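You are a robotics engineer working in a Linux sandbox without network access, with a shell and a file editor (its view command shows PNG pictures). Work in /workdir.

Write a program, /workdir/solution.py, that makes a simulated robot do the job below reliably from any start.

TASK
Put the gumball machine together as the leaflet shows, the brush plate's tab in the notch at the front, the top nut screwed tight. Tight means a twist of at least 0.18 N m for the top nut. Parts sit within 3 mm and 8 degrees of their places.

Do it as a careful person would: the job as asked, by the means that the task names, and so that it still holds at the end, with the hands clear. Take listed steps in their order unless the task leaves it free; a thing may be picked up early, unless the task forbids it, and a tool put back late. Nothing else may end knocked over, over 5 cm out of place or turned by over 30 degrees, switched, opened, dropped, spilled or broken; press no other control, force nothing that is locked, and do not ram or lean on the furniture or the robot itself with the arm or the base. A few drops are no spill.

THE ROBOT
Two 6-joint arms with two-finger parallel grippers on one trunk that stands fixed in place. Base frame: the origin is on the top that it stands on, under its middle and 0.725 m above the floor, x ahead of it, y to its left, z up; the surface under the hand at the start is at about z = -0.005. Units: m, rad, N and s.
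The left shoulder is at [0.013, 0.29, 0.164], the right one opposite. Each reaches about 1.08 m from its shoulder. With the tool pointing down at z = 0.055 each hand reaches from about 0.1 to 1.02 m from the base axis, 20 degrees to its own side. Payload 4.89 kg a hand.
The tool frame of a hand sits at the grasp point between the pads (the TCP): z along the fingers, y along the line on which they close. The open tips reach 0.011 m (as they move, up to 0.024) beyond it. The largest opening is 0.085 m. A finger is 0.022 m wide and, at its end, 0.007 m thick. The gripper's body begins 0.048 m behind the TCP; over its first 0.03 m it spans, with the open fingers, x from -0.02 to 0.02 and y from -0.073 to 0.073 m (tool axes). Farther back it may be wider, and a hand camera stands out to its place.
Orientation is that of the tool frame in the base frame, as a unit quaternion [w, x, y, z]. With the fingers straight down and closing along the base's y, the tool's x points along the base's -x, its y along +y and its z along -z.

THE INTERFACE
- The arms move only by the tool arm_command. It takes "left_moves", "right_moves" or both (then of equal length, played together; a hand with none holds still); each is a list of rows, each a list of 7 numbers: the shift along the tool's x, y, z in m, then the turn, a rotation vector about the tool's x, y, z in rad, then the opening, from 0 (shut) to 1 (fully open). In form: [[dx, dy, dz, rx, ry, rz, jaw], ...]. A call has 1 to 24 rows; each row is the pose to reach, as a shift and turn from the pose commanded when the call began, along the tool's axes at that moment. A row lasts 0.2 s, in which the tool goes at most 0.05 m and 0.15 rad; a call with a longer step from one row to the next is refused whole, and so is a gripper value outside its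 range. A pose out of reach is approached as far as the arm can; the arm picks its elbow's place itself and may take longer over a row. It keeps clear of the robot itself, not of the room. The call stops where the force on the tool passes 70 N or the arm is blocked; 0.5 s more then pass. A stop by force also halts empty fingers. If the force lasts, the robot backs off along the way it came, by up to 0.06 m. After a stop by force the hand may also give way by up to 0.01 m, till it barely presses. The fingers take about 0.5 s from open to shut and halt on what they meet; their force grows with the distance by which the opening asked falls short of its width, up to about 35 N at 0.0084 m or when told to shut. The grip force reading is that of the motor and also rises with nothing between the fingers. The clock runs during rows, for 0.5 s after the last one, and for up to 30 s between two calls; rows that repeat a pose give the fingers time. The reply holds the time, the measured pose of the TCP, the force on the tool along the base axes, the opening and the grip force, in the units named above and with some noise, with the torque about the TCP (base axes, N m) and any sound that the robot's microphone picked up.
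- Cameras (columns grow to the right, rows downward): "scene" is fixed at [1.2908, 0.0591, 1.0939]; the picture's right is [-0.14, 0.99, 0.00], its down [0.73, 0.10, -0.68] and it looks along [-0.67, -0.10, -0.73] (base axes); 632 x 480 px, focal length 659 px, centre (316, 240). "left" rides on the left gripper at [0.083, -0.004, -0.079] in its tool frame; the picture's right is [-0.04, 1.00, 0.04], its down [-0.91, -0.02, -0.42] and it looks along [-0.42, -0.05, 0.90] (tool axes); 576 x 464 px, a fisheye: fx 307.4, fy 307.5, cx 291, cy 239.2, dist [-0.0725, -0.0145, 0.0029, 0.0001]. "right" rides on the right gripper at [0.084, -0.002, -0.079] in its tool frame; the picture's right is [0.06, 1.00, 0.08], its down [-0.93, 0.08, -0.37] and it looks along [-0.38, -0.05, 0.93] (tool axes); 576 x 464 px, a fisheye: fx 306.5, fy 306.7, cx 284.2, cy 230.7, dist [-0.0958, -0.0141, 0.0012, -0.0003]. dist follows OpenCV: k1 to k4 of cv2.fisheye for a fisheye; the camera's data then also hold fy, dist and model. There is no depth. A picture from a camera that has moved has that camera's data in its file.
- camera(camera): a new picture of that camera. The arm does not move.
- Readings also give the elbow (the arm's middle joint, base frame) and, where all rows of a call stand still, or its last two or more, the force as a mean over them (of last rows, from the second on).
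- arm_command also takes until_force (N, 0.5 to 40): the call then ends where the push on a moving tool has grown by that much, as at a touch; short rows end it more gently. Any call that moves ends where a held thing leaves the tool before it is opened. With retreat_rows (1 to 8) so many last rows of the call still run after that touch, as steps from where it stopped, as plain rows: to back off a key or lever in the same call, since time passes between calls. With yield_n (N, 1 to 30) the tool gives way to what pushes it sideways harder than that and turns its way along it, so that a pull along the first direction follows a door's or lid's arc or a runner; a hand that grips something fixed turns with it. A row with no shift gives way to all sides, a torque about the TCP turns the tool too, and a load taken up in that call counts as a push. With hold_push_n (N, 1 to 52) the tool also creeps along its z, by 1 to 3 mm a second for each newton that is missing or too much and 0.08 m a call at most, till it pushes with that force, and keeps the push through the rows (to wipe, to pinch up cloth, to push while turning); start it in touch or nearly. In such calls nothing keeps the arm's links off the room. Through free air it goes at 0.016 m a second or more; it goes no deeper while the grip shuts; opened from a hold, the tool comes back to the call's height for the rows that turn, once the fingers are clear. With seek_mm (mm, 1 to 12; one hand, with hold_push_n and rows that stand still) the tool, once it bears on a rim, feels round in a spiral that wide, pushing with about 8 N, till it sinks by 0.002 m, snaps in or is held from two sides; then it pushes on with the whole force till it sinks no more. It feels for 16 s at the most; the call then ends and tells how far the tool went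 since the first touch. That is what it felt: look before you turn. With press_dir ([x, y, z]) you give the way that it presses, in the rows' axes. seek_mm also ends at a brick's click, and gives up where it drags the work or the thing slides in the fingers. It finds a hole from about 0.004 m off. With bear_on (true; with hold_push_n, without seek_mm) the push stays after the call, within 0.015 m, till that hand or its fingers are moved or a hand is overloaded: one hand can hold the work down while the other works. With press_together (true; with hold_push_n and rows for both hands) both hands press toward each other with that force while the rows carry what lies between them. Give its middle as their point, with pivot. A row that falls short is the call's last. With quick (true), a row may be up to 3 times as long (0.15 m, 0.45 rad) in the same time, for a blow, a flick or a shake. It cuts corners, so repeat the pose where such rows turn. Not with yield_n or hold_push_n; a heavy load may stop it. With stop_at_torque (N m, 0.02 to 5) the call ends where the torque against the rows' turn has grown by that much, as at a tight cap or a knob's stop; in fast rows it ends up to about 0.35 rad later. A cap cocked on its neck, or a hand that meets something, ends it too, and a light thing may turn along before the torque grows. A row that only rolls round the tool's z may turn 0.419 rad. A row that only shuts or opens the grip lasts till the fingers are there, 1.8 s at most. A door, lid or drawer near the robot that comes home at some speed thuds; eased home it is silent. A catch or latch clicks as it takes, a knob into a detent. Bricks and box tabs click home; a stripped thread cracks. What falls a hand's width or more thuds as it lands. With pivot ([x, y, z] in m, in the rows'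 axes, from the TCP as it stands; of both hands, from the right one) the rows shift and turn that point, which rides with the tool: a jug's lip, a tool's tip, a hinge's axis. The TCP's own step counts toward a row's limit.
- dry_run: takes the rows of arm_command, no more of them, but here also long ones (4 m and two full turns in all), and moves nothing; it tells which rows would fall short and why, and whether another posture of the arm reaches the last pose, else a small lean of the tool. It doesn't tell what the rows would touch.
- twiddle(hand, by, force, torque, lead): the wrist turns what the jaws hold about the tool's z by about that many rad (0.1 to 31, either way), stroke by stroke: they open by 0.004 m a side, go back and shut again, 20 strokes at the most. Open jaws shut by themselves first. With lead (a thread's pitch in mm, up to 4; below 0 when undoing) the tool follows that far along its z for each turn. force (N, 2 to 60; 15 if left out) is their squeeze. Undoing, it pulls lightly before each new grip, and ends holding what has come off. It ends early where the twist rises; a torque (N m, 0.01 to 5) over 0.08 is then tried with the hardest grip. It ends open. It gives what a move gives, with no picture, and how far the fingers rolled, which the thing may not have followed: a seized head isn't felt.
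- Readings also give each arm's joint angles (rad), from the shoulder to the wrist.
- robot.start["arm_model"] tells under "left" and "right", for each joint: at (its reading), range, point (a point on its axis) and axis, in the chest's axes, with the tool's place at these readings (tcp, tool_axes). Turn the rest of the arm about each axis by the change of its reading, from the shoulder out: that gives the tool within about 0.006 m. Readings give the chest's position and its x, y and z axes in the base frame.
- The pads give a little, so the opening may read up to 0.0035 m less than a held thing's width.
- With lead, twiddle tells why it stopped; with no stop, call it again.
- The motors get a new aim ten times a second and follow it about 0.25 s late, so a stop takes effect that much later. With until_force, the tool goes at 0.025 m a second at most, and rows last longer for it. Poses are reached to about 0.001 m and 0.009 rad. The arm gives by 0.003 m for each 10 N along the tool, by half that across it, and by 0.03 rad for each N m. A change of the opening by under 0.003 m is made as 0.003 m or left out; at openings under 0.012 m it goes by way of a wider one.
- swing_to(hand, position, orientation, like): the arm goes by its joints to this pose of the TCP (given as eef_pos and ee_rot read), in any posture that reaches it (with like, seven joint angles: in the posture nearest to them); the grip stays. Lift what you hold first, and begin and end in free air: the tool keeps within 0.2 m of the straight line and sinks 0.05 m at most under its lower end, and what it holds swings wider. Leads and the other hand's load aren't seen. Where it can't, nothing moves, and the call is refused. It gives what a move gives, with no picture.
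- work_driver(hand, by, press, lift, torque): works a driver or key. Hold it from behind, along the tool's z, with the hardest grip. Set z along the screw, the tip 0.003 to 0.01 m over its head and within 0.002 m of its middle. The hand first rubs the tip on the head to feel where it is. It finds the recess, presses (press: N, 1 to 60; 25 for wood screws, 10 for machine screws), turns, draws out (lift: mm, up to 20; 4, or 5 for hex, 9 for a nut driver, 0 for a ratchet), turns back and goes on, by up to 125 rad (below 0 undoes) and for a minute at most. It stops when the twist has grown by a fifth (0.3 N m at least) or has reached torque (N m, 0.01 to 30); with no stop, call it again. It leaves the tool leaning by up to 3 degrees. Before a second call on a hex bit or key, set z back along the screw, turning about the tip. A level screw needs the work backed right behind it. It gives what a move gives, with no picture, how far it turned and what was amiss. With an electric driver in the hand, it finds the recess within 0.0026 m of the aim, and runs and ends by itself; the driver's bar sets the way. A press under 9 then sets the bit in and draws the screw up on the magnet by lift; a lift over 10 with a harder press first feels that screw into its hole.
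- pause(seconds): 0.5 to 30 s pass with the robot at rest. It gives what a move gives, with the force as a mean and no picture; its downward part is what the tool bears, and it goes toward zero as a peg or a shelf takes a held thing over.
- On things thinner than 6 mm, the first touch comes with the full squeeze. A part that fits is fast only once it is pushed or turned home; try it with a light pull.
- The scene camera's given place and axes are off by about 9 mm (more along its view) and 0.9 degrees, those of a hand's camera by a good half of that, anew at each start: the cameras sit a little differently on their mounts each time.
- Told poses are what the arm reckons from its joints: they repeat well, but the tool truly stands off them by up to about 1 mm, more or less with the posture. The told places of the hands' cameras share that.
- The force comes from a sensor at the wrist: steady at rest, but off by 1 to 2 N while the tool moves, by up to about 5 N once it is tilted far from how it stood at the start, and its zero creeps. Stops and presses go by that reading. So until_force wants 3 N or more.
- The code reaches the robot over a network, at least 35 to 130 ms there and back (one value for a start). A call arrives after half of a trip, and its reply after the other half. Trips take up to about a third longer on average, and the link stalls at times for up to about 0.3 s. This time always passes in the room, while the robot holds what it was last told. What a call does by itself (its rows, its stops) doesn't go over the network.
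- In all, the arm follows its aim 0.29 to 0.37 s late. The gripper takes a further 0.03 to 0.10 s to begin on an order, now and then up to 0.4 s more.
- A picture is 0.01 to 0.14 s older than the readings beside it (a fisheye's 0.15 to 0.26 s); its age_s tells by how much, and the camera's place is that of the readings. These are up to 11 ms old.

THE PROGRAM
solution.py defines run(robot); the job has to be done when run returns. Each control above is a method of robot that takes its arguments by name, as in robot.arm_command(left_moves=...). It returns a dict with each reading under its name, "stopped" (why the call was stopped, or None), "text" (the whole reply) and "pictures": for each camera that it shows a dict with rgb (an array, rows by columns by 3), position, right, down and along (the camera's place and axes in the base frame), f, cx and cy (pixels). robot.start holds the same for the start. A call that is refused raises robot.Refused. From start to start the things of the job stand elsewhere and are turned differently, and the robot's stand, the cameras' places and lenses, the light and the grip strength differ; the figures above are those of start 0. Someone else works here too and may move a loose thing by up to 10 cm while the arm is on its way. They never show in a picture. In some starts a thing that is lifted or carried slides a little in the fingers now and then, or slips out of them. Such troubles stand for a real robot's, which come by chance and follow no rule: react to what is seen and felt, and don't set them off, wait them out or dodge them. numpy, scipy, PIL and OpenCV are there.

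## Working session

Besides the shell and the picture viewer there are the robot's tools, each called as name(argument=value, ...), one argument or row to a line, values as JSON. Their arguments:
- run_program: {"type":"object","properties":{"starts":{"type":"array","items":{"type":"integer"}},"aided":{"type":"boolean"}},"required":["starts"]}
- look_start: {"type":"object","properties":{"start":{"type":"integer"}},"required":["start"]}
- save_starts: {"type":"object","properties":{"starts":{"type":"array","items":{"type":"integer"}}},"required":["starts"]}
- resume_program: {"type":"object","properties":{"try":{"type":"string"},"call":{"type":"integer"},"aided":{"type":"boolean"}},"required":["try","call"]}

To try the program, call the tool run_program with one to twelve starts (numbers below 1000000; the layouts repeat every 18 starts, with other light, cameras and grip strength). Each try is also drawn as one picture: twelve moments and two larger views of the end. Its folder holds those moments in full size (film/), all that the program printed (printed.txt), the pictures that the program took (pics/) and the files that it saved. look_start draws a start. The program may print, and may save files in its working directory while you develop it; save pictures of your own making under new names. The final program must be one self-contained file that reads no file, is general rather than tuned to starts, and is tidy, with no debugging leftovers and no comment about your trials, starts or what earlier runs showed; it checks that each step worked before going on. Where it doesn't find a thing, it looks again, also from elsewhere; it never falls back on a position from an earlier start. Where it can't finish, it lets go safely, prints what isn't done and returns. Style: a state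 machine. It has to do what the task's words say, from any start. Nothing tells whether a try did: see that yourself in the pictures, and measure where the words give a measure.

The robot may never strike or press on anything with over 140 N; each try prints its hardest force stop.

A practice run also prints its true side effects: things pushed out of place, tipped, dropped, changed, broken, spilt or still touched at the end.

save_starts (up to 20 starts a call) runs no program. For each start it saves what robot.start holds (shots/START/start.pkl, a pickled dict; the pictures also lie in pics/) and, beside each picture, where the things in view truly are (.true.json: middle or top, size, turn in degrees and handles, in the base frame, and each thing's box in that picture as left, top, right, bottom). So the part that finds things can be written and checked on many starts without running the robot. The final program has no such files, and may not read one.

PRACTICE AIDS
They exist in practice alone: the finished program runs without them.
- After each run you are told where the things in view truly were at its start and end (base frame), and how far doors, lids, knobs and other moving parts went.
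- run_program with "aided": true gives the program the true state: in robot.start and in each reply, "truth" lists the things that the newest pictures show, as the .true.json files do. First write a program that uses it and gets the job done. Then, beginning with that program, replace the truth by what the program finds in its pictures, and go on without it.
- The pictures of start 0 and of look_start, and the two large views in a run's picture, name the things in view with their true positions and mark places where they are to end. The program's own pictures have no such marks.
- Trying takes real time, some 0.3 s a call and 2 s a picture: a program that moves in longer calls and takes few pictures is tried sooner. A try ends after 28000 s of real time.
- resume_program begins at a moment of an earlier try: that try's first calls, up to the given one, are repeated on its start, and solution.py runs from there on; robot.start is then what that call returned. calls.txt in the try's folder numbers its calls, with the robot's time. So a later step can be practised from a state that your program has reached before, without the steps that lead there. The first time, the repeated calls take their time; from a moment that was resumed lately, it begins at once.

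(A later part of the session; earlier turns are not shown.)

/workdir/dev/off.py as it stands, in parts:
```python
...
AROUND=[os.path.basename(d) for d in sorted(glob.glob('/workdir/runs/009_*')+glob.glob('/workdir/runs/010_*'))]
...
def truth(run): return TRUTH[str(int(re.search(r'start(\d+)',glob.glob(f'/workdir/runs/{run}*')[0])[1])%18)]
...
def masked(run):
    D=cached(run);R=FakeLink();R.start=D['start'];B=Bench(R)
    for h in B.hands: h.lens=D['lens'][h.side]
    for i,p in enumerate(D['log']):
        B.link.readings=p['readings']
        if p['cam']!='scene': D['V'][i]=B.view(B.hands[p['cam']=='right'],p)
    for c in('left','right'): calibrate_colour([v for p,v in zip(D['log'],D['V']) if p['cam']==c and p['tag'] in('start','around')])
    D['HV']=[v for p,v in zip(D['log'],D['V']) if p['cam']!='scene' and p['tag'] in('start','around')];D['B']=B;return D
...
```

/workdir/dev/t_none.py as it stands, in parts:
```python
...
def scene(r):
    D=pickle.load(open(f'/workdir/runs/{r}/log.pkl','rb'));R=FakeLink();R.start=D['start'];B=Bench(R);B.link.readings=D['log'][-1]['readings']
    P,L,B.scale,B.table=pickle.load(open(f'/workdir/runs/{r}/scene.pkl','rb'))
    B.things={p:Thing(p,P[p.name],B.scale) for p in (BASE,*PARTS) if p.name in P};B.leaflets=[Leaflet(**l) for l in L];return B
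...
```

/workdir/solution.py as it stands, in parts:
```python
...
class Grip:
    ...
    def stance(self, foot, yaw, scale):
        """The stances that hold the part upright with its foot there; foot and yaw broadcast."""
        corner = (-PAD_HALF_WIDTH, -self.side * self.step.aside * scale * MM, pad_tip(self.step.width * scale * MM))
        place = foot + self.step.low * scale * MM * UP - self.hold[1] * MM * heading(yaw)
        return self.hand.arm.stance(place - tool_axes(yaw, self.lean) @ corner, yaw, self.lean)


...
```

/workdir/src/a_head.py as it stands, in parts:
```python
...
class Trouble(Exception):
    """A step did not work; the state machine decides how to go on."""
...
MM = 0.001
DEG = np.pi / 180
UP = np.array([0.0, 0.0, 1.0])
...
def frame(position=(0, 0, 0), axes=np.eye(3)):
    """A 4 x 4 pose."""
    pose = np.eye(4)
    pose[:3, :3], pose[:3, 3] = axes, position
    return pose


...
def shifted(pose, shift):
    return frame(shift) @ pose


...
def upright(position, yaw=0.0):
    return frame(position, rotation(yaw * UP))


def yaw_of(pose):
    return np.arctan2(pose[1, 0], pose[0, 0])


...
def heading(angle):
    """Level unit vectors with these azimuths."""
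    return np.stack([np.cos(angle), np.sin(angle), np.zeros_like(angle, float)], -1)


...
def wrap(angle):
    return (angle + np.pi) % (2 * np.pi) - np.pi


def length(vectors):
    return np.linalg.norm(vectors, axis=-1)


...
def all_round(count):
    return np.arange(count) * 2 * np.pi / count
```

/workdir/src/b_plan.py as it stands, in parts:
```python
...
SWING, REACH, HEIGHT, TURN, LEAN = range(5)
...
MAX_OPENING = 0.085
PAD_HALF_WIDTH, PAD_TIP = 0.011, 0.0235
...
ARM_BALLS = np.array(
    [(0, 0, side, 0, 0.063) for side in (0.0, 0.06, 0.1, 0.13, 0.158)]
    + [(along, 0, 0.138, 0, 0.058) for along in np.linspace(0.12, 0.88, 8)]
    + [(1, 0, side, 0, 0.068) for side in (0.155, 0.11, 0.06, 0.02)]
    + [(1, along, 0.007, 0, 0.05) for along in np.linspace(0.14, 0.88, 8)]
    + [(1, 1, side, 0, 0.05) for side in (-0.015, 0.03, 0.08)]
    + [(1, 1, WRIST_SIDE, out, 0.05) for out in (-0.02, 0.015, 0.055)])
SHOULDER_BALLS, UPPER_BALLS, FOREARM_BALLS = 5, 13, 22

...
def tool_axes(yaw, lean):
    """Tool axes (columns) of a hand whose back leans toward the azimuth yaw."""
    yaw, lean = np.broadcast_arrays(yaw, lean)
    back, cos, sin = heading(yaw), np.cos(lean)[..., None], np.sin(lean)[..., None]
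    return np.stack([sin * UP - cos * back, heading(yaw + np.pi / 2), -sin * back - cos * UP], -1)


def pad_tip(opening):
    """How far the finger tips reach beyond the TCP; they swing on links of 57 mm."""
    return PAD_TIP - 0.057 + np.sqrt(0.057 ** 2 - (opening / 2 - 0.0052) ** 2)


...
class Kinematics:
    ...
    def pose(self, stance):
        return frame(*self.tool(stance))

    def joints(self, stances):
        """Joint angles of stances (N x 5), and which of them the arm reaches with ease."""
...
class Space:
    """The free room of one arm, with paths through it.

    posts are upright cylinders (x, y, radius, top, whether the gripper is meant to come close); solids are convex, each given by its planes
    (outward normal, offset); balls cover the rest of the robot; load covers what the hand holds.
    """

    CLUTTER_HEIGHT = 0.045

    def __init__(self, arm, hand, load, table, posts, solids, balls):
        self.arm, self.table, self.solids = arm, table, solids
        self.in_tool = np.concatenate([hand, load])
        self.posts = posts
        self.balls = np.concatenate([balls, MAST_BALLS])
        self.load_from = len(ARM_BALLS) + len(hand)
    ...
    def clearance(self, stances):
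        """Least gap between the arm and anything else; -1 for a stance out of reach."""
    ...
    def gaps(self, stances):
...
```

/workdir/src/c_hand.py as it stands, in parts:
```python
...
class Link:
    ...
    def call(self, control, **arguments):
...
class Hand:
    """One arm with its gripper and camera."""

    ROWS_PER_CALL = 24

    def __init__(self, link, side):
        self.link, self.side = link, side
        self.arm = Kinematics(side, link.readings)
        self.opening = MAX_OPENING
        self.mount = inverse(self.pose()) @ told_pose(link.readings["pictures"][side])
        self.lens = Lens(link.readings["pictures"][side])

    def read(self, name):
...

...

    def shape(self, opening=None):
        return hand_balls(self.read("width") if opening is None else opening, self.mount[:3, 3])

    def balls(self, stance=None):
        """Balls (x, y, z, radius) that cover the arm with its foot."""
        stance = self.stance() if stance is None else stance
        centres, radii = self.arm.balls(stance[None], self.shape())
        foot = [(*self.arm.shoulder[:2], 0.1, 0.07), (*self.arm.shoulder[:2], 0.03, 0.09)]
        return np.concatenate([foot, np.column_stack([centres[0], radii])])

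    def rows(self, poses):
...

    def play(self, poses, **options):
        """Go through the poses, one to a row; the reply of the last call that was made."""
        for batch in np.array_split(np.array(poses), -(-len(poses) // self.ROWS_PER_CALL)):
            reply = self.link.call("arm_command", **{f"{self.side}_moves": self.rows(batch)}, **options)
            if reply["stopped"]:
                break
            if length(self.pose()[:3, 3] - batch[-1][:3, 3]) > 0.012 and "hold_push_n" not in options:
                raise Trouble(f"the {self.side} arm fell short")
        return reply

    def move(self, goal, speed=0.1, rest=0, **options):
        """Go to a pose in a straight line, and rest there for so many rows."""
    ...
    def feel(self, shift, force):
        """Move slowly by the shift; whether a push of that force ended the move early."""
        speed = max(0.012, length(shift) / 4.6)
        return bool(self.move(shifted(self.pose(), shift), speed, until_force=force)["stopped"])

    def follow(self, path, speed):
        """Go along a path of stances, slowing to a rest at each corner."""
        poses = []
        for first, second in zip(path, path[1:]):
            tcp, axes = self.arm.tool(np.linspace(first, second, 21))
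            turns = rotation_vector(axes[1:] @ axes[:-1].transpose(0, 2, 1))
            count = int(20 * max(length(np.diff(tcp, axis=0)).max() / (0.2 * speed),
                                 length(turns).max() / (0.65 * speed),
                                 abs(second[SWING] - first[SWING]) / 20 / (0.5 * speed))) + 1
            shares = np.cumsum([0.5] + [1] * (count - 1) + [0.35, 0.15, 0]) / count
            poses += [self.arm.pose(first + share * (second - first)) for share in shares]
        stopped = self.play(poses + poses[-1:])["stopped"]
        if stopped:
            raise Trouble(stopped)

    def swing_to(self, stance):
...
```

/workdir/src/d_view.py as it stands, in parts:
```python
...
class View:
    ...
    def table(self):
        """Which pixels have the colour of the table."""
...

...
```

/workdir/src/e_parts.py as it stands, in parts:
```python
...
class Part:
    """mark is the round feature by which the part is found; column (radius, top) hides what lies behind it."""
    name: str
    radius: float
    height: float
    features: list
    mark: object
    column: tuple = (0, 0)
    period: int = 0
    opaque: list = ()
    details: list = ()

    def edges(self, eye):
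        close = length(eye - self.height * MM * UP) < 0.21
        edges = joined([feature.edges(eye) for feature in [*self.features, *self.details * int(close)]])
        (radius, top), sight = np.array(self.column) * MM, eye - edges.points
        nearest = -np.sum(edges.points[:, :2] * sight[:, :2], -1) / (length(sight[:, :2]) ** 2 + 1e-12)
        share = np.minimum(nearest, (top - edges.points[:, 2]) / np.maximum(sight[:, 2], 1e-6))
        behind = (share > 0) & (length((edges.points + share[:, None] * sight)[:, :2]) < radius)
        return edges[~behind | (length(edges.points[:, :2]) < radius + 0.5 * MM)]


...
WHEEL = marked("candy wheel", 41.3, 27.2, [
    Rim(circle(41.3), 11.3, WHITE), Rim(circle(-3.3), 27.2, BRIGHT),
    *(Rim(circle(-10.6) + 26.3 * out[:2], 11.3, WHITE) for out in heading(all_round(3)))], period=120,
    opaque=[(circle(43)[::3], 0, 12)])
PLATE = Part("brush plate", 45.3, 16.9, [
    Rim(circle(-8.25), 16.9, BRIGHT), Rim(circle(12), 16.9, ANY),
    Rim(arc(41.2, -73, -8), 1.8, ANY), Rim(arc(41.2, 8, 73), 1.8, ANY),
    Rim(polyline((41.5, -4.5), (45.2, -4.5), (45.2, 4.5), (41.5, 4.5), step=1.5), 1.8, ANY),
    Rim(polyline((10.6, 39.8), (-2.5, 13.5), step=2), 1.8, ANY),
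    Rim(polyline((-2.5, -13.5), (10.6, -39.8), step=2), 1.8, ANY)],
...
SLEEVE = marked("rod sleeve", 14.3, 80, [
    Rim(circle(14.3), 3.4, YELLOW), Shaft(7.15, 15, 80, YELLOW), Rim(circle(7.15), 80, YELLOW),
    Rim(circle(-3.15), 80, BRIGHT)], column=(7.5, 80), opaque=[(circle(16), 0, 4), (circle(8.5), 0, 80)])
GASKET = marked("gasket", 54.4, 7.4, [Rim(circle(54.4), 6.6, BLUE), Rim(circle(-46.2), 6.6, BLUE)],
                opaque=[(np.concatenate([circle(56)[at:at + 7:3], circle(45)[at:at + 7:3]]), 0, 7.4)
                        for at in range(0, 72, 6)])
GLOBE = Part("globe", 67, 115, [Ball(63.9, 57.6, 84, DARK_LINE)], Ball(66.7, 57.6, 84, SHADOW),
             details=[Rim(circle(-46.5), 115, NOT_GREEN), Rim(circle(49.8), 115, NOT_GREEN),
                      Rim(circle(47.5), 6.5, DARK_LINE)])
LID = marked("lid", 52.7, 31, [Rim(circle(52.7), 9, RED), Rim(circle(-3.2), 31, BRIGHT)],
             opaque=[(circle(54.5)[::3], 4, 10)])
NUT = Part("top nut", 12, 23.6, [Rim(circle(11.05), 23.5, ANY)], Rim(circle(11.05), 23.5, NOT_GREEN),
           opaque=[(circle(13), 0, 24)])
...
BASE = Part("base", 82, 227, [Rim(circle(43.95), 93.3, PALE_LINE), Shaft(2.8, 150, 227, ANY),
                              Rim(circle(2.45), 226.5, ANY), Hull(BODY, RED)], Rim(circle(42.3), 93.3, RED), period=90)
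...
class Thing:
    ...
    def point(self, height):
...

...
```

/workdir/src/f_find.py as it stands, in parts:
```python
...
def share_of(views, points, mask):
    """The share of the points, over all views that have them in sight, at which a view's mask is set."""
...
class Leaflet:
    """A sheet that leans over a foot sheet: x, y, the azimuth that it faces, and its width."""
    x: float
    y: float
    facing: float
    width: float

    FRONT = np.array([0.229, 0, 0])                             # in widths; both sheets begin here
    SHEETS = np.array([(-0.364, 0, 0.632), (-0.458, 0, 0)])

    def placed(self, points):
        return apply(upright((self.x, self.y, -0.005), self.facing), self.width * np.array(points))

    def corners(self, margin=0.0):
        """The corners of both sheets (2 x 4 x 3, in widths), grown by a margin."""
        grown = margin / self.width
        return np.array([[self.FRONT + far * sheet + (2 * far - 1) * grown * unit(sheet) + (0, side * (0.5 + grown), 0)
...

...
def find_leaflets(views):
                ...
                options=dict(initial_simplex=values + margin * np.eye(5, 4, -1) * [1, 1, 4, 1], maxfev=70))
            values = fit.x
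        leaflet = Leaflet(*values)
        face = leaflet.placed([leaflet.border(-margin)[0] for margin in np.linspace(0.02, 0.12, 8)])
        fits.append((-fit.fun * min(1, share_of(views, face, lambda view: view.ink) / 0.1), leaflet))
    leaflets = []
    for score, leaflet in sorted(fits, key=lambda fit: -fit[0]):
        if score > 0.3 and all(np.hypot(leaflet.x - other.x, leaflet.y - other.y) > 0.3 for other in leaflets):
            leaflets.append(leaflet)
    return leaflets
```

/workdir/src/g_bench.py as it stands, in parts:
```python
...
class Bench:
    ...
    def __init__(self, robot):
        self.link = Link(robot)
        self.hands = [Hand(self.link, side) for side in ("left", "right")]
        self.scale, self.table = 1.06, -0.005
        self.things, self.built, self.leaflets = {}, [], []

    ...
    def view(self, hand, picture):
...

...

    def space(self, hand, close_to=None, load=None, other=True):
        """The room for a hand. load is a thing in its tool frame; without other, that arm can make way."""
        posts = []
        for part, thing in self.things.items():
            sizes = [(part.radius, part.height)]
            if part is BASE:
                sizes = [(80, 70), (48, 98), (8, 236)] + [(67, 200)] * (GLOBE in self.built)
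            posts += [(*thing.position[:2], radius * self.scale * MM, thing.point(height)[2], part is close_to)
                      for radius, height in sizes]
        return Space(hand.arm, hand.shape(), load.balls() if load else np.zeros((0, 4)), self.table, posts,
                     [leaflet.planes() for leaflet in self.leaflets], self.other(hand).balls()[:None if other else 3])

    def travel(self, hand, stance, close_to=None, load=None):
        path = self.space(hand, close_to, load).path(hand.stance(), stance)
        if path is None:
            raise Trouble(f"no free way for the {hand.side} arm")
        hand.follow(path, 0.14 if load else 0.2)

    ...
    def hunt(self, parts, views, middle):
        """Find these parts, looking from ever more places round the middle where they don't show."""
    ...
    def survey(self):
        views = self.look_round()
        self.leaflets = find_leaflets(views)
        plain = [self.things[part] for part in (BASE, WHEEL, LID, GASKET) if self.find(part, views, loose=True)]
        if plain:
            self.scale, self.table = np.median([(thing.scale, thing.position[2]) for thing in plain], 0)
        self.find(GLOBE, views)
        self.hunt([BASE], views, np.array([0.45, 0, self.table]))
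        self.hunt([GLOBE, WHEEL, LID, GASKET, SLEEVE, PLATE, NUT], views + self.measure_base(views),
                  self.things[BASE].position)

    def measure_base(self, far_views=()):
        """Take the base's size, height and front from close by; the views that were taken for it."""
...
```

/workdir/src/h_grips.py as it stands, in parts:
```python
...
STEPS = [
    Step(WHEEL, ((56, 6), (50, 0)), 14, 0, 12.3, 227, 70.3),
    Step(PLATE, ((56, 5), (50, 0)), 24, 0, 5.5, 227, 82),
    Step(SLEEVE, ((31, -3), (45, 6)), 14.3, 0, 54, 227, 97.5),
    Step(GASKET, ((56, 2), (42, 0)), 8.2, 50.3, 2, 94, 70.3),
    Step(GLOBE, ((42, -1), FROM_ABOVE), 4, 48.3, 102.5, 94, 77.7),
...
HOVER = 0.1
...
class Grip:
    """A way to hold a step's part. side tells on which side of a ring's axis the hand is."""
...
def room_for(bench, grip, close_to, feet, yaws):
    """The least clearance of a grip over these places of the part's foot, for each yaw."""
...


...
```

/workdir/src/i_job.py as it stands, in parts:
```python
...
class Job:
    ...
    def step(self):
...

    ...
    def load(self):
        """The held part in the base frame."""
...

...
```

View /tmp/v.png

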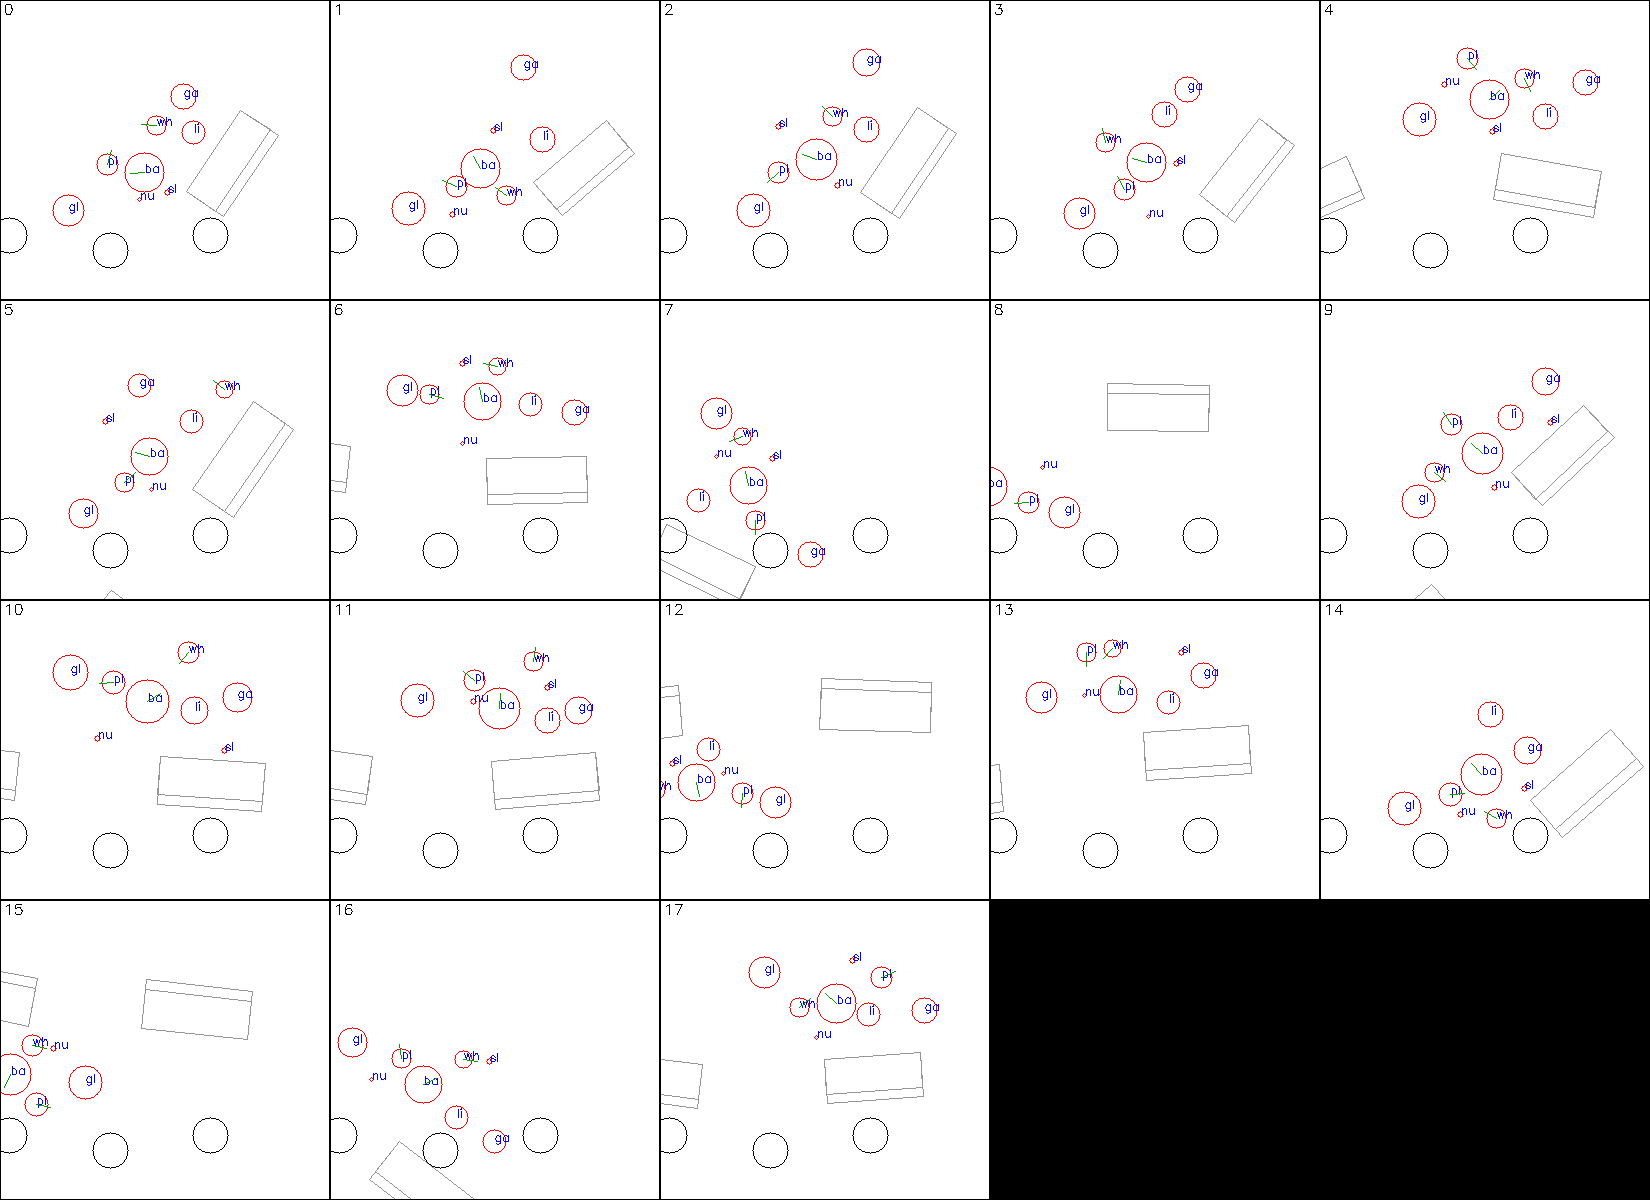

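```bash
cd /workdir && cat > /tmp/t.py <<'E'
exec(open('/workdir/dev/t_none.py').read())
for L,k in ((4,0),(6,0),(10,0),(11,0),(13,0),(4,3),(17,3),(13,2),(10,1),(11,1),(17,1),(15,1),(0,6),(11,6),(12,6),(4,6),(15,6),(2,6)):
    B=scene([r for r in AROUND if int(r.split('start')[1])%18==L][0]);s=STEPS[k]
    for q in STEPS[:k]: B.things.pop(q.part);B.built.append(q.part)
    t=B.things[s.part]
    for h in B.hands:
        out=[]
        for lean in (-30,-15,0,15,25,35,42,50,56):
            best=(-1,0)
            for side in ((1,-1) if s.aside else (0,)):
                g=Grip(h,s,(lean,-11+lean*.25*(lean>0)),side);a,st=room_for(B,g,s.part,[t.position,t.position+HOVER*UP],all_round(48))
                if a.max()>best[0]:
                    sp=B.space(h,s.part,other=False);sp.in_tool=h.shape(s.width*MM+.014);best=a.max(),sp.gaps(st[:,a.argmax()]).min(0).argmin()
            out.append('%4d:%3d(%2d)'%(lean,max(best[0]*1e3,-99),best[1]))
        print(L,s.part.name[-5:],h.side[0],' '.join(out))
print(len(ARM_BALLS))
E
python /tmp/t.py
```

```text
4 wheel l  -30:-99( 0)  -15:-99( 0)    0:-99( 0)   15:-99( 0)   25:-99( 0)   35:-99( 0)   42:-15(37)   50:-28(37)   56:-29(22)
4 wheel r  -30: 11( 7)  -15: 20( 7)    0: 23( 8)   15: 29(37)   25: 17(42)   35: 12( 7)   42:  5( 7)   50: -3( 8)   56:-15(39)
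6 wheel l  -30: -6(38)  -15:-99( 0)    0:-99( 0)   15:-99( 0)   25:  9(41)   35:  2(41)   42:  5(37)   50:  0(37)   56: -8(35)
6 wheel r  -30:  5( 8)  -15: 14(41)    0: 12( 8)   15: 19(42)   25: 10( 8)   35:  7( 8)   42:  0( 8)   50: -8( 9)   56:-16( 8)
10 wheel l  -30:-99( 0)  -15:-99( 0)    0:-99( 0)   15:-99( 0)   25:-99( 0)   35:-99( 0)   42:-99( 0)   50:-46(28)   56:-50(28)
10 wheel r  -30: -5( 8)  -15:-10( 8)    0:-27( 8)   15:-10( 8)   25: -5( 8)   35: -4( 8)   42: -6( 8)   50:-18( 8)   56:-29( 8)
11 wheel l  -30:-99( 0)  -15:-99( 0)    0:-99( 0)   15:-99( 0)   25:-99( 0)   35:-99( 0)   42:-99( 0)   50:-99( 0)   56:-99( 0)
11 wheel r  -30: -8( 8)  -15: -7( 8)    0:-19( 8)   15: -7( 8)   25: -5( 8)   35: -8( 8)   42:-14( 8)   50:-21( 8)   56:-40( 6)
13 wheel l  -30: 28(38)  -15: 44(42)    0:-99( 0)   15: 48(47)   25: 46(43)   35: 42(43)   42: 34(26)   50: 20(37)   56:  7(37)
13 wheel r  -30: 28(41)  -15: 29(11)    0:  4(11)   15: 30(11)   25: 34(42)   35: 29(42)   42: 27(42)   50: 18(40)   56:  8(10)
4 asket l  -30:-99( 0)  -15:-99( 0)    0:-99( 0)   15:-99( 0)   25:-99( 0)   35:-99( 0)   42:-99( 0)   50:-99( 0)   56:-99( 0)
4 asket r  -30: -2( 7)  -15: -5( 7)    0: -9( 7)   15: -4( 7)   25: -2( 7)   35:  0( 7)   42:  0( 8)   50: -6( 8)   56:-21( 8)
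17 asket l  -30:-99( 0)  -15:-99( 0)    0:-99( 0)   15:-99( 0)   25:-99( 0)   35:-99( 0)   42:-99( 0)   50:-99( 0)   56:-99( 0)
17 asket r  -30: 18( 7)  -15: 19( 7)    0: 17( 7)   15: 20( 7)   25: 21( 7)   35: 20( 7)   42: 18( 7)   50: 15( 7)   56:  6( 7)
13 leeve l  -30:-99( 0)  -15:-99( 0)    0:-99( 0)   15:-99( 0)   25:-99( 0)   35:-99( 0)   42:-99( 0)   50:-99( 0)   56:-32(28)
13 leeve r  -30: 74( 9)  -15: 77(48)    0: 61(10)   15: 80( 9)   25: 81(47)   35: 80( 9)   42: 72(47)   50: 61(28)   56: 46( 9)
10 plate l  -30: 22(40)  -15: 29(40)    0: 28(37)   15: 34(37)   25: 24(39)   35: 17(39)   42: 12(41)   50:  4(28)   56: -7(34)
10 plate r  -30: 12(39)  -15:  0(41)    0:-33(26)   15:  1( 9)   25:  7(24)   35: 11(25)   42: 12(41)   50: 15(25)   56:-10(25)
11 plate l  -30: 28( 8)  -15: 38( 8)    0: 28(37)   15: 38( 8)   25: 33( 8)   35: 26( 8)   42: 23( 7)   50: 18( 8)   56: 14( 7)
11 plate r  -30:  7( 9)  -15:  7(24)    0:-15(27)   15:  9( 8)   25:  9(23)   35: 14(24)   42: 14(33)   50:  0(33)   56:-17(25)
17 plate l  -30:-99( 0)  -15:-99( 0)    0:-99( 0)   15:-99( 0)   25:-99( 0)   35:-99( 0)   42:-99( 0)   50:-99( 0)   56:-99( 0)
17 plate r  -30: 10(38)  -15: 19( 7)    0: 10( 7)   15: 20( 7)   25: 22( 7)   35: 18( 7)   42: 13( 7)   50:  2(37)   56:-19(28)
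15 plate l  -30: 25(28)  -15:  5(42)    0:-99( 0)   15:  9(41)   25: 30(41)   35: 30(34)   42: 29(42)   50: 32(44)   56: 33(44)
15 plate r  -30:  9(41)  -15: 37(42)    0: 28(41)   15: 35(41)   25: 33(25)   35: 10(34)   42:  1(34)   50: -4(33)   56:-11(41)
0 p nut l  -30: 14(28)  -15:  9(44)    0:-11(42)   15: -3(43)   25:  3(38)   35:  9(48)   42:  7(47)   50:  8(47)   56:  5(47)
0 p nut r  -30: 24(48)  -15:  9(44)    0:-11(42)   15: -5(42)   25:  1(38)   35: 19(38)   42: 20(47)   50: 19(31)   56:  2(28)
11 p nut l  -30: 16(47)  -15:  1(43)    0:-19(37)   15:-11(42)   25: -4(38)   35: 11(38)   42: 12(48)   50: 12(48)   56: 12(48)
11 p nut r  -30:  4(25)  -15:-16(25)    0:-19(37)   15:-11(38)   25: -6(48)   35:  7(25)   42: 10(25)   50:  9(47)   56:  7( 9)
12 p nut l  -30: 24(48)  -15:  6(26)    0:-11(26)   15: -7(38)   25:  2(38)   35: 18(38)   42: 20(47)   50: 20(47)   56: 20(47)
12 p nut r  -30: 24(48)  -15:  9(37)    0:-10(42)   15: -3(38)   25:  5(38)   35: 20(47)   42: 20(47)   50: 20(47)   56: 20(47)
4 p nut l  -30: 62(43)  -15: 70( 9)    0: 63(37)   15: 64(38)   25: 71( 9)   35: 68( 9)   42: 49( 9)   50: 27(28)   56: 13( 9)
4 p nut r  -30: 39(25)  -15: 25(25)    0:-26(25)   15: 29(25)   25: 37(10)   35: 46(25)   42: 55(25)   50: 61(38)   56: 25(38)
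15 p nut l  -30: 61(43)  -15: 19(25)    0:-23(25)   15: 23(25)   25: 57(25)   35: 70(43)   42: 67(43)   50: 57(25)   56: 53(38)
15 p nut r  -30: 61(43)  -15: 69(43)    0: 68(37)   15: 74(43)   25: 73(43)   35: 70(43)   42: 61(28)   50: 52(41)   56: 45(23)
2 p nut l  -30: 23(47)  -15: -2(25)    0: -1(25)   15:  0(38)   25: 10(25)   35: 24(25)   42: 20(48)   50: 10(13)   56:-10(13)
2 p nut r  -30:-12(42)  -15:-13(25)    0:  6(42)   15: -9(25)   25:-11(25)   35:-12(41)   42:-12(42)   50:  0(42)   56:-17(25)
31
```

```bash
cd /workdir && cat > /tmp/t.py <<'E'
exec(open('/workdir/dev/t_none.py').read())
for r in AROUND[:18]:
    B=scene(r);t=truth(r).get('leaflet')
    if not t: continue
    l=min(B.leaflets,key=lambda l:np.hypot(l.x-t['centre'][0],l.y-t['centre'][1]));d=np.array([l.x,l.y,0])-t['centre']
    print(int(r.split('start')[1])%18,t['size'],t['foot_top_z'],'top %.3f w %.3f'%(l.placed(l.corners())[...,2].max(),l.width),'ahead %.3f aside %.3f'%(d@heading(np.array(l.facing)),d@heading(np.array(l.facing+np.pi/2))),round(wrap(l.facing-(t['yaw']-90)*DEG)/DEG,1))
E
python /tmp/t.py
```

```text
(no output)
```

```bash
cd /workdir && python -c "
import json;T=json.load(open('dev/truth.json'));print(T['10'].keys());print([v for k,v in T['10'].items() if 'leaf' in k])"; sed -i "s/t=truth(r).get('leaflet')/t=min([v for k,v in truth(r).items() if 'leaf' in k] or [None],key=lambda v:v and length(v['centre']-B.things[BASE].position))/" /tmp/t.py; python /tmp/t.py
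```

```text
dict_keys(['candy wheel', 'brush plate', 'rod sleeve', 'gasket', 'globe', 'gumball machine lid', 'top nut', 'gumball machine base', 'leaflet[0.27, -0.42]', 'scrap tray', 'thumb nut[0.5, 0.38]'])
[{'name': 'leaflet', 'centre': [0.274, -0.419, 0.135], 'size': [0.428, 0.196, 0.27], 'yaw': 86.0, 'tilt': 0, 'foot_top_z': [0.0, 0.27], 'box': [0, 114, 210, 395]}]
0 [0.408, 0.187, 0.257] [-0.005, 0.252] top 0.254 w 0.410 ahead 0.002 aside -0.005 0.3
1 [0.391, 0.179, 0.247] [-0.005, 0.242] top 0.246 w 0.397 ahead 0.001 aside -0.003 0.6
2 [0.418, 0.192, 0.264] [-0.001, 0.263] top 0.264 w 0.426 ahead -0.003 aside -0.004 -0.1
3 [0.399, 0.183, 0.252] [-0.005, 0.247] top 0.251 w 0.405 ahead -0.001 aside -0.004 0.9
4 [0.411, 0.189, 0.26] [-0.006, 0.254] top 0.261 w 0.422 ahead -0.001 aside -0.003 0.9
5 [0.437, 0.201, 0.276] [-0.001, 0.275] top 0.276 w 0.444 ahead -0.001 aside -0.003 -0.6
6 [0.408, 0.187, 0.258] [-0.006, 0.252] top 0.259 w 0.418 ahead -0.000 aside -0.003 0.1
7 [0.407, 0.187, 0.257] [-0.005, 0.252] top 0.260 w 0.419 ahead -0.001 aside 0.000 -0.2
8 [0.417, 0.191, 0.264] [-0.01, 0.254] top 0.260 w 0.420 ahead 0.002 aside -0.001 0.6
9 [0.404, 0.185, 0.255] [-0.009, 0.246] top 0.255 w 0.412 ahead -0.000 aside -0.001 0.3
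10 [0.428, 0.196, 0.27] [0.0, 0.27] top 0.272 w 0.438 ahead 0.001 aside -0.003 0.0
11 [0.426, 0.196, 0.269] [-0.002, 0.267] top 0.270 w 0.436 ahead 0.000 aside -0.002 1.0
12 [0.449, 0.206, 0.284] [-0.001, 0.283] top 0.285 w 0.458 ahead 0.001 aside -0.003 0.1
13 [0.425, 0.195, 0.269] [-0.003, 0.266] top 0.272 w 0.438 ahead 0.001 aside -0.004 1.8
14 [0.443, 0.203, 0.28] [-0.007, 0.272] top 0.278 w 0.448 ahead 0.001 aside -0.007 -0.7
16 [0.43, 0.197, 0.271] [-0.004, 0.268] top 0.272 w 0.438 ahead -0.002 aside 0.002 -1.2
17 [0.395, 0.181, 0.249] [-0.004, 0.246] top 0.248 w 0.401 ahead -0.001 aside 0.002 1.0
```

```bash
cd /workdir && cp -r src /tmp/src_old && python - <<'E'
def edit(f,*pairs):
    s=open('src/'+f).read()
    for a,b in pairs:
        assert s.count(a)==1,(f,a,s.count(a))
        s=s.replace(a,b)
    open('src/'+f,'w').write(s)
open('dev/ed.py','w').write('''def edit(f,*pairs):
    s=open('/workdir/src/'+f).read()
    for a,b in pairs:
        assert s.count(a)==1,(f,a,s.count(a))
        s=s.replace(a,b)
    open('/workdir/src/'+f,'w').write(s)
def between(f,a,b,new):
    s=open('/workdir/src/'+f).read();i=s.index(a);j=s.index(b,i) if b else len(s)
    open('/workdir/src/'+f,'w').write(s[:i]+new+s[j:])
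''')
edit('b_plan.py',
("[(along, 0, 0.138, 0, 0.058) for along in np.linspace(0.12, 0.88, 8)]","[(along, 0, 0.138, 0, 0.051) for along in np.linspace(0.1, 0.9, 16)]"),
("[(1, along, 0.007, 0, 0.05) for","[(1, along, 0.007, 0, 0.046) for"),
("= 5, 13, 22","= 5, 21, 30"),
("""    posts are upright cylinders (x, y, radius, top, whether the gripper is meant to come close); solids are convex, each given by its planes
    (outward normal, offset); balls cover the rest of the robot; load covers what the hand holds.
""","""    posts are upright cylinders (x, y, radius, top, whether the gripper is meant to come close);
    solids are convex, each given by its planes (outward normal, offset); balls cover the rest of
    the robot; load covers what the hand holds.
"""))
edit('f_find.py',
("    width: float\n\n    FRONT","    width: float\n    table: float = -0.005\n\n    FRONT"),
("upright((self.x, self.y, -0.005), self.facing)","upright((self.x, self.y, self.table), self.facing)"),
("            leaflets.append(leaflet)","            leaflets.append(replace(leaflet, width=leaflet.width - 0.007))      # white sheets bloom"))
edit('c_hand.py',
("        self.opening = MAX_OPENING\n","        self.opening = MAX_OPENING\n        self.load = None\n"),
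('"""One arm with its gripper and camera."""','"""One arm with its gripper and camera; load is the thing that it holds, in the tool frame."""'),
("    def shape(self, opening=None):",'''    def carried(self):
        """The load in the base frame."""
        return replace(self.load, pose=self.pose() @ self.load.pose)

    def shape(self, opening=None):'''),
('''        """Balls (x, y, z, radius) that cover the arm with its foot."""
        stance = self.stance() if stance is None else stance
        centres, radii = self.arm.balls(stance[None], self.shape())
''','''        """Balls (x, y, z, radius) that cover the arm with its foot and its load."""
        centres, radii = self.arm.balls(self.stance()[None], np.concatenate([self.shape(), self.load_shape()]))
'''),
("    def balls(self, stance=None):",'''    def load_shape(self):
        return self.load.balls() if self.load else np.zeros((0, 4))

    def balls(self):'''),
('''        """Go through the poses, one to a row; the reply of the last call that was made."""
        for batch in np.array_split(np.array(poses), -(-len(poses) // self.ROWS_PER_CALL)):
            reply = self.link.call("arm_command", **{f"{self.side}_moves": self.rows(batch)}, **options)
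            if reply["stopped"]:
                break
''','''        """Go through the poses, one to a row; whether a stop that the options ask for ended it early."""
        for batch in np.array_split(np.array(poses), -(-len(poses) // self.ROWS_PER_CALL)):
            stopped = self.link.call("arm_command", **{f"{self.side}_moves": self.rows(batch)}, **options)["stopped"]
            if self.load and self.read("width") < 0.0015:
                raise Trouble(f"the {self.load.part.name} slipped out of the fingers")
            if stopped and not options:
                raise Trouble(stopped)
            if stopped:
                return True
'''),
("fell short\")\n        return reply","fell short\")\n        return False"),
('''        return bool(self.move(shifted(self.pose(), shift), speed, until_force=force)["stopped"])''','''        return self.move(shifted(self.pose(), shift), speed, until_force=force)'''),
('''        stopped = self.play(poses + poses[-1:])["stopped"]
        if stopped:
            raise Trouble(stopped)
''','''        self.play(poses + poses[-1:])
'''))
edit('g_bench.py',
("self.things, self.built, self.leaflets = {}, [], []","self.things, self.built, self.leaflets, self.overview = {}, [], [], []"),
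('''    def space(self, hand, close_to=None, load=None, other=True):
        """The room for a hand. load is a thing in its tool frame; without other, that arm can make way."""''','''    def space(self, hand, close_to=None, other=True):
        """The room for a hand; without other, that arm can make way."""'''),
("load.balls() if load else np.zeros((0, 4)), self.table","hand.load_shape(), self.table"),
('''    def travel(self, hand, stance, close_to=None, load=None):
        path = self.space(hand, close_to, load).path''','''    def travel(self, hand, stance, close_to=None):
        path = self.space(hand, close_to).path'''),
("0.14 if load else 0.2","0.14 if hand.load else 0.2"),
('''        self.hunt([GLOBE, WHEEL, LID, GASKET, SLEEVE, PLATE, NUT], views + self.measure_base(views),
                  self.things[BASE].position)
''','''        self.overview = views + self.measure_base(views)
        self.leaflets = [replace(leaflet, table=self.table) for leaflet in self.leaflets]
        self.hunt([GLOBE, WHEEL, LID, GASKET, SLEEVE, PLATE, NUT], self.overview, self.things[BASE].position)

    def free_spots(self, part):
        """Places round the base where the table is bare, those with much room and near the part first."""
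        spots = self.things[BASE].position + np.concatenate(
            [reach * heading(all_round(int(100 * reach))) for reach in (0.19, 0.24, 0.29, 0.35)])
        room = np.min([length(spots - thing.position) - other.radius * self.scale * MM
                       for other, thing in self.things.items() if other is not part], 0) - part.radius * MM
        worth = np.minimum(room, 0.1) - 0.25 * length(spots - self.things[part].position)
        patch = np.concatenate([(part.radius + 35) * MM * share * heading(all_round(10)) for share in (0.2, 0.6, 1)])
        return (spots[at] for at in np.argsort(-worth) if room[at] > 0.04 and all(
            share_of(self.overview, point[None], lambda view: view.table) > 0.6 for point in spots[at] + patch))
'''))
edit('e_parts.py',
('''    """mark is the round feature by which the part is found; column (radius, top) hides what lies behind it."""''',
'''    """A part's looks.

    mark is the round feature by which it is found; column (radius, top) hides the features behind it;
    it looks the same every period degrees (0: it is round); opaque lists prisms that can't be seen
    through; details are features that show only from close by.
    """'''))
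E
cat > src/h_grips.py <<'E'


# ---------------------------------------------------------------------------------------------
# How each part is held, and where it goes (mm at scale 1)
# ---------------------------------------------------------------------------------------------

@dataclass
class Step:
    part: Part
    holds: tuple        # each a lean of the hand (degrees) and how far the pads' lower corner passes the axis
    width: float        # of what the pads close on
    aside: float        # of the grip from the part's axis: rings are taken by their wall
    low: float          # height of the pads' lower corner on the part
    entry: float        # height on the machine at which the part's foot meets its guide
    stop: float         # height down to which the hand can bring it
    seat: float         # height at which it ends


FROM_ABOVE = (0, -11)
TABLE_HOLDS = ((15, -8), FROM_ABOVE, (27, -5), (36, -2), (48, 0))
ROD_TOP, OVER_ROD, COLLAR_RADIUS, COLLAR_TOP = 227, 252, 45.1, 93.5
HOVER = 0.1
STEPS = [
    Step(WHEEL, ((56, 6), (50, 0)), 14, 0, 12.3, ROD_TOP, 70.3, 70.3),
    Step(PLATE, ((56, 5), (50, 0)), 24, 0, 5.5, ROD_TOP, 82, 82),
    Step(SLEEVE, ((31, -3), (45, 6)), 14.3, 0, 54, ROD_TOP, 98, 98),
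    Step(GASKET, ((56, 2), (42, 0), (34, -2)), 8.2, 50.3, 2, COLLAR_TOP, 91, 70.5),
    Step(GLOBE, ((42, -1), FROM_ABOVE), 4, 48.3, 102.5, COLLAR_TOP, 77.7, 77.7),
    Step(LID, ((50, 4), (35, -1), FROM_ABOVE), 23.8, 0, 20, ROD_TOP, 186, 186),
    Step(NUT, (FROM_ABOVE,), 24, 0, 4, ROD_TOP, 222, 216.7)]


@dataclass
class Grip:
    """A way to carry a step's part. side tells on which side of a ring's axis the hand is."""
    hand: Hand
    step: Step
    hold: tuple
    side: int
    pick_yaw: float = 0.0
    place_yaw: float = 0.0
    room: float = 0.0

    @property
    def lean(self):
        return self.hold[0] * DEG

    def stance(self, foot, yaw, scale):
        """The stances that hold the part upright with its foot there; foot and yaw broadcast."""
        corner = (-PAD_HALF_WIDTH, -self.side * self.step.aside * scale * MM, pad_tip(self.step.width * scale * MM))
        place = foot + self.step.low * scale * MM * UP - self.hold[1] * MM * heading(yaw)
        return self.hand.arm.stance(place - tool_axes(yaw, self.lean) @ corner, yaw, self.lean)


def room_for(bench, grip, close_to, feet, yaws):
    """The least clearance of a grip over these places of the part's foot, for each yaw; and the stances."""
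    stances = grip.stance(np.array(feet)[:, None], yaws, bench.scale)
    space = bench.space(grip.hand, close_to, other=False)
    space.in_tool = grip.hand.shape(grip.step.width * MM + 0.014)
    return space.clearance(stances).min(0), stances


def best_grip(bench, step, source, spot=None):
    """The best grip with which one hand takes the part from a pose to its seat, or to a spot on the table."""
    base, yaws, hover = bench.things[BASE], all_round(48), np.outer([0, HOVER], UP)
    if spot is None:
        target, holds, close_to, feet = base.pose, step.holds, BASE, [base.point(step.stop), base.point(OVER_ROD + 15)]
    else:
        target, holds, close_to, feet = spot, TABLE_HOLDS, step.part, spot[:3, 3] + hover
    turns = yaws
    if step.part.period:
        turns = yaw_of(target) - yaw_of(source) + np.arange(0, 360, step.part.period) * DEG
    best, best_worth = None, -np.inf
    for hand, hold, side in itertools.product(bench.hands, holds, (1, -1) if step.aside else (0,)):
        grip = Grip(hand, step, hold, side)
        pick_room, picks = room_for(bench, grip, step.part, source[:3, 3] + hover, yaws)
        place_room, places = room_for(bench, grip, close_to, feet, yaws + turns[0])
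        ends = (np.arange(48)[:, None] + np.rint((turns - turns[0]) / yaws[1]).astype(int)) % 48
        room = np.minimum(pick_room[:, None], place_room[ends])
        pick_turn, place_turn = picks[0, :, TURN, None], places[0, ends, TURN]
        worth = (np.minimum(room, 0.035) + 4 * np.minimum(room, 0.01) + 0.1 * np.minimum(place_room[ends], 0.06)
                 - (0.012 if spot is None else 0.001) * holds.index(hold)
                 - 0.001 * (np.abs(pick_turn - place_turn) + 0.5 * pick_turn ** 2 + place_turn ** 2)
                 - 0.03 * np.maximum(1 - hand.arm.joints(places[1])[0][ends, 2], 0) - 1.0 * (room < 0.001))
        pick, turn = np.unravel_index(np.argmax(worth), worth.shape)
        if room[pick, turn] >= 0.001 and worth[pick, turn] > best_worth:
            best = replace(grip, pick_yaw=yaws[pick], place_yaw=yaws[pick] + turns[turn], room=room[pick, turn])
            best_worth = worth[pick, turn]
    return best


def plan_carry(bench, step):
    """A grip, and the spot where the part is first set down for a better grip (None: it goes straight on)."""
    source = bench.things[step.part].pose
    direct = best_grip(bench, step, source)
    plans = [(direct.room + 0.003, direct, None)] if direct else []
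    if not direct or direct.room < 0.007:
        in_place = best_grip(bench, step, source, source)
        turns = {0: [0], 120: [0, 40, -40], 360: [0, 70, -70, 140, -140]}[step.part.period] if in_place else []
        for place, turn in itertools.product(itertools.islice(bench.free_spots(step.part), 16), turns):
            spot = upright(place, yaw_of(source) + turn * DEG)
            second = best_grip(bench, step, spot)
            first = second and second.room > 0.001 + 0.009 * bool(direct) and best_grip(bench, step, source, spot)
            if first:
                plans.append((min(first.room, second.room - 0.006), first, spot))
                if plans[-1][0] > min(0.01, in_place.room - 0.002):
                    break
    if not plans:
        raise Trouble(f"no hand can take the {step.part.name} to the machine")
    return max(plans, key=lambda plan: plan[0])[1:]
E
cat > dev/t_relay.py <<'E'
exec(open('/workdir/dev/t_none.py').read())
for r in AROUND[:18]:
    L=int(r.split('start')[1])%18
    if len(sys.argv)>1 and str(L) not in sys.argv[1:]: continue
    B=scene(r);B.overview=masked(r)['HV'];B.leaflets=[replace(l,width=l.width-.007,table=B.table) for l in B.leaflets];out=[]
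    for s in STEPS:
        for k in range(3):
            t=time.time()
            try: g,spot=plan_carry(B,s)
            except Trouble as e: out.append('NONE '+s.part.name);break
            out.append('%s%s%d:%d'%(s.part.name.split()[-1][:2],g.hand.side[0].upper(),g.hold[0],g.room*1e3)+('' if spot is None else '->(%.2f,%.2f)'%tuple(spot[:2,3]))+('[%ds]'%(time.time()-t) if time.time()-t>2 else ''))
            if spot is None: break
            B.things[s.part].pose=spot
        B.things.pop(s.part);B.built.append(s.part)
    print(L,' '.join(out),flush=True)
E
python dev/t_relay.py
```

```text
0 whR56:44 plR56:48 slL31:29 gaR56:50 glR42:80 liR50:51 nuR36:18->(0.14,-0.11) nuR0:36
1 whR50:9 plR50:15 slR31:56 gaR56:54 glR42:85 liR50:78 nuR0:27
2 whR56:52 plR56:45 slR31:55 gaR56:54 glR42:68 liR50:76 nuL36:23->(0.15,-0.26) nuL0:37
3 whR56:60 plR50:26 slR31:27 gaR56:54 glR42:91 liR50:80 nuL0:68
4 whR0:31->(0.42,-0.13) whR50:51 plR50:11 slL31:28 gaR42:7 glR42:62 liR35:35 nuL15:40->(0.69,0.04) nuR0:20
5 whR56:39 plR50:34 slR31:62 gaR56:55 glR42:58 liR50:71 nuR0:12
6 whL27:10->(0.88,0.05) whL56:43 plL50:23 slR31:33 gaR42:35 glR42:44 liR35:34 nuR0:43
7 whR56:38 plR56:18 slR31:37 gaR56:38 glR42:93 liR50:59 nuR0:10
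8 whL56:35 plL56:17 slL31:37 gaL56:43 glL42:48 liL35:34 nuL0:1
9 whR56:33 plR56:56 slR31:40 gaR56:35 glR42:82 liR50:63 nuL0:17
10 whR27:4->(0.39,-0.10) whL56:35 plL15:34->(0.83,-0.04) plL50:25 slR31:38 gaR42:14 glR42:55 liR0:35 nuR0:30
11 whR27:3->(0.42,-0.08) whL56:32 plL27:19->(0.82,-0.07) plL50:27 slR31:34 gaR34:17 glR42:43 liR0:34 nuR48:13->(0.47,-0.04) nuR0:32
12 whL56:42 plL56:21 slL31:34 gaL56:53 glL42:82 liL50:40 nuL48:21->(0.33,0.12) nuR0:47
13 whL50:20 plL50:43 slR31:39 gaR56:35 glR42:47 liR50:78 nuL0:14
14 whR56:27 plL56:16 slR31:39 gaR56:55 glR42:85 liR50:56 nuL0:37
15 whL56:15 plL27:36->(0.09,0.23) plL56:23 slL31:36 gaL56:40 glL42:90 liL50:23 nuR15:53->(0.49,0.19) nuL0:21
16 whR56:35 plR56:36 slR31:62 gaR56:34 glR42:93 liR50:37 nuR0:28
17 whR50:48 plR15:29->(0.49,-0.02) plL56:38 slR31:33 gaR42:27 glR42:37 liR35:29 nuR0:33
```

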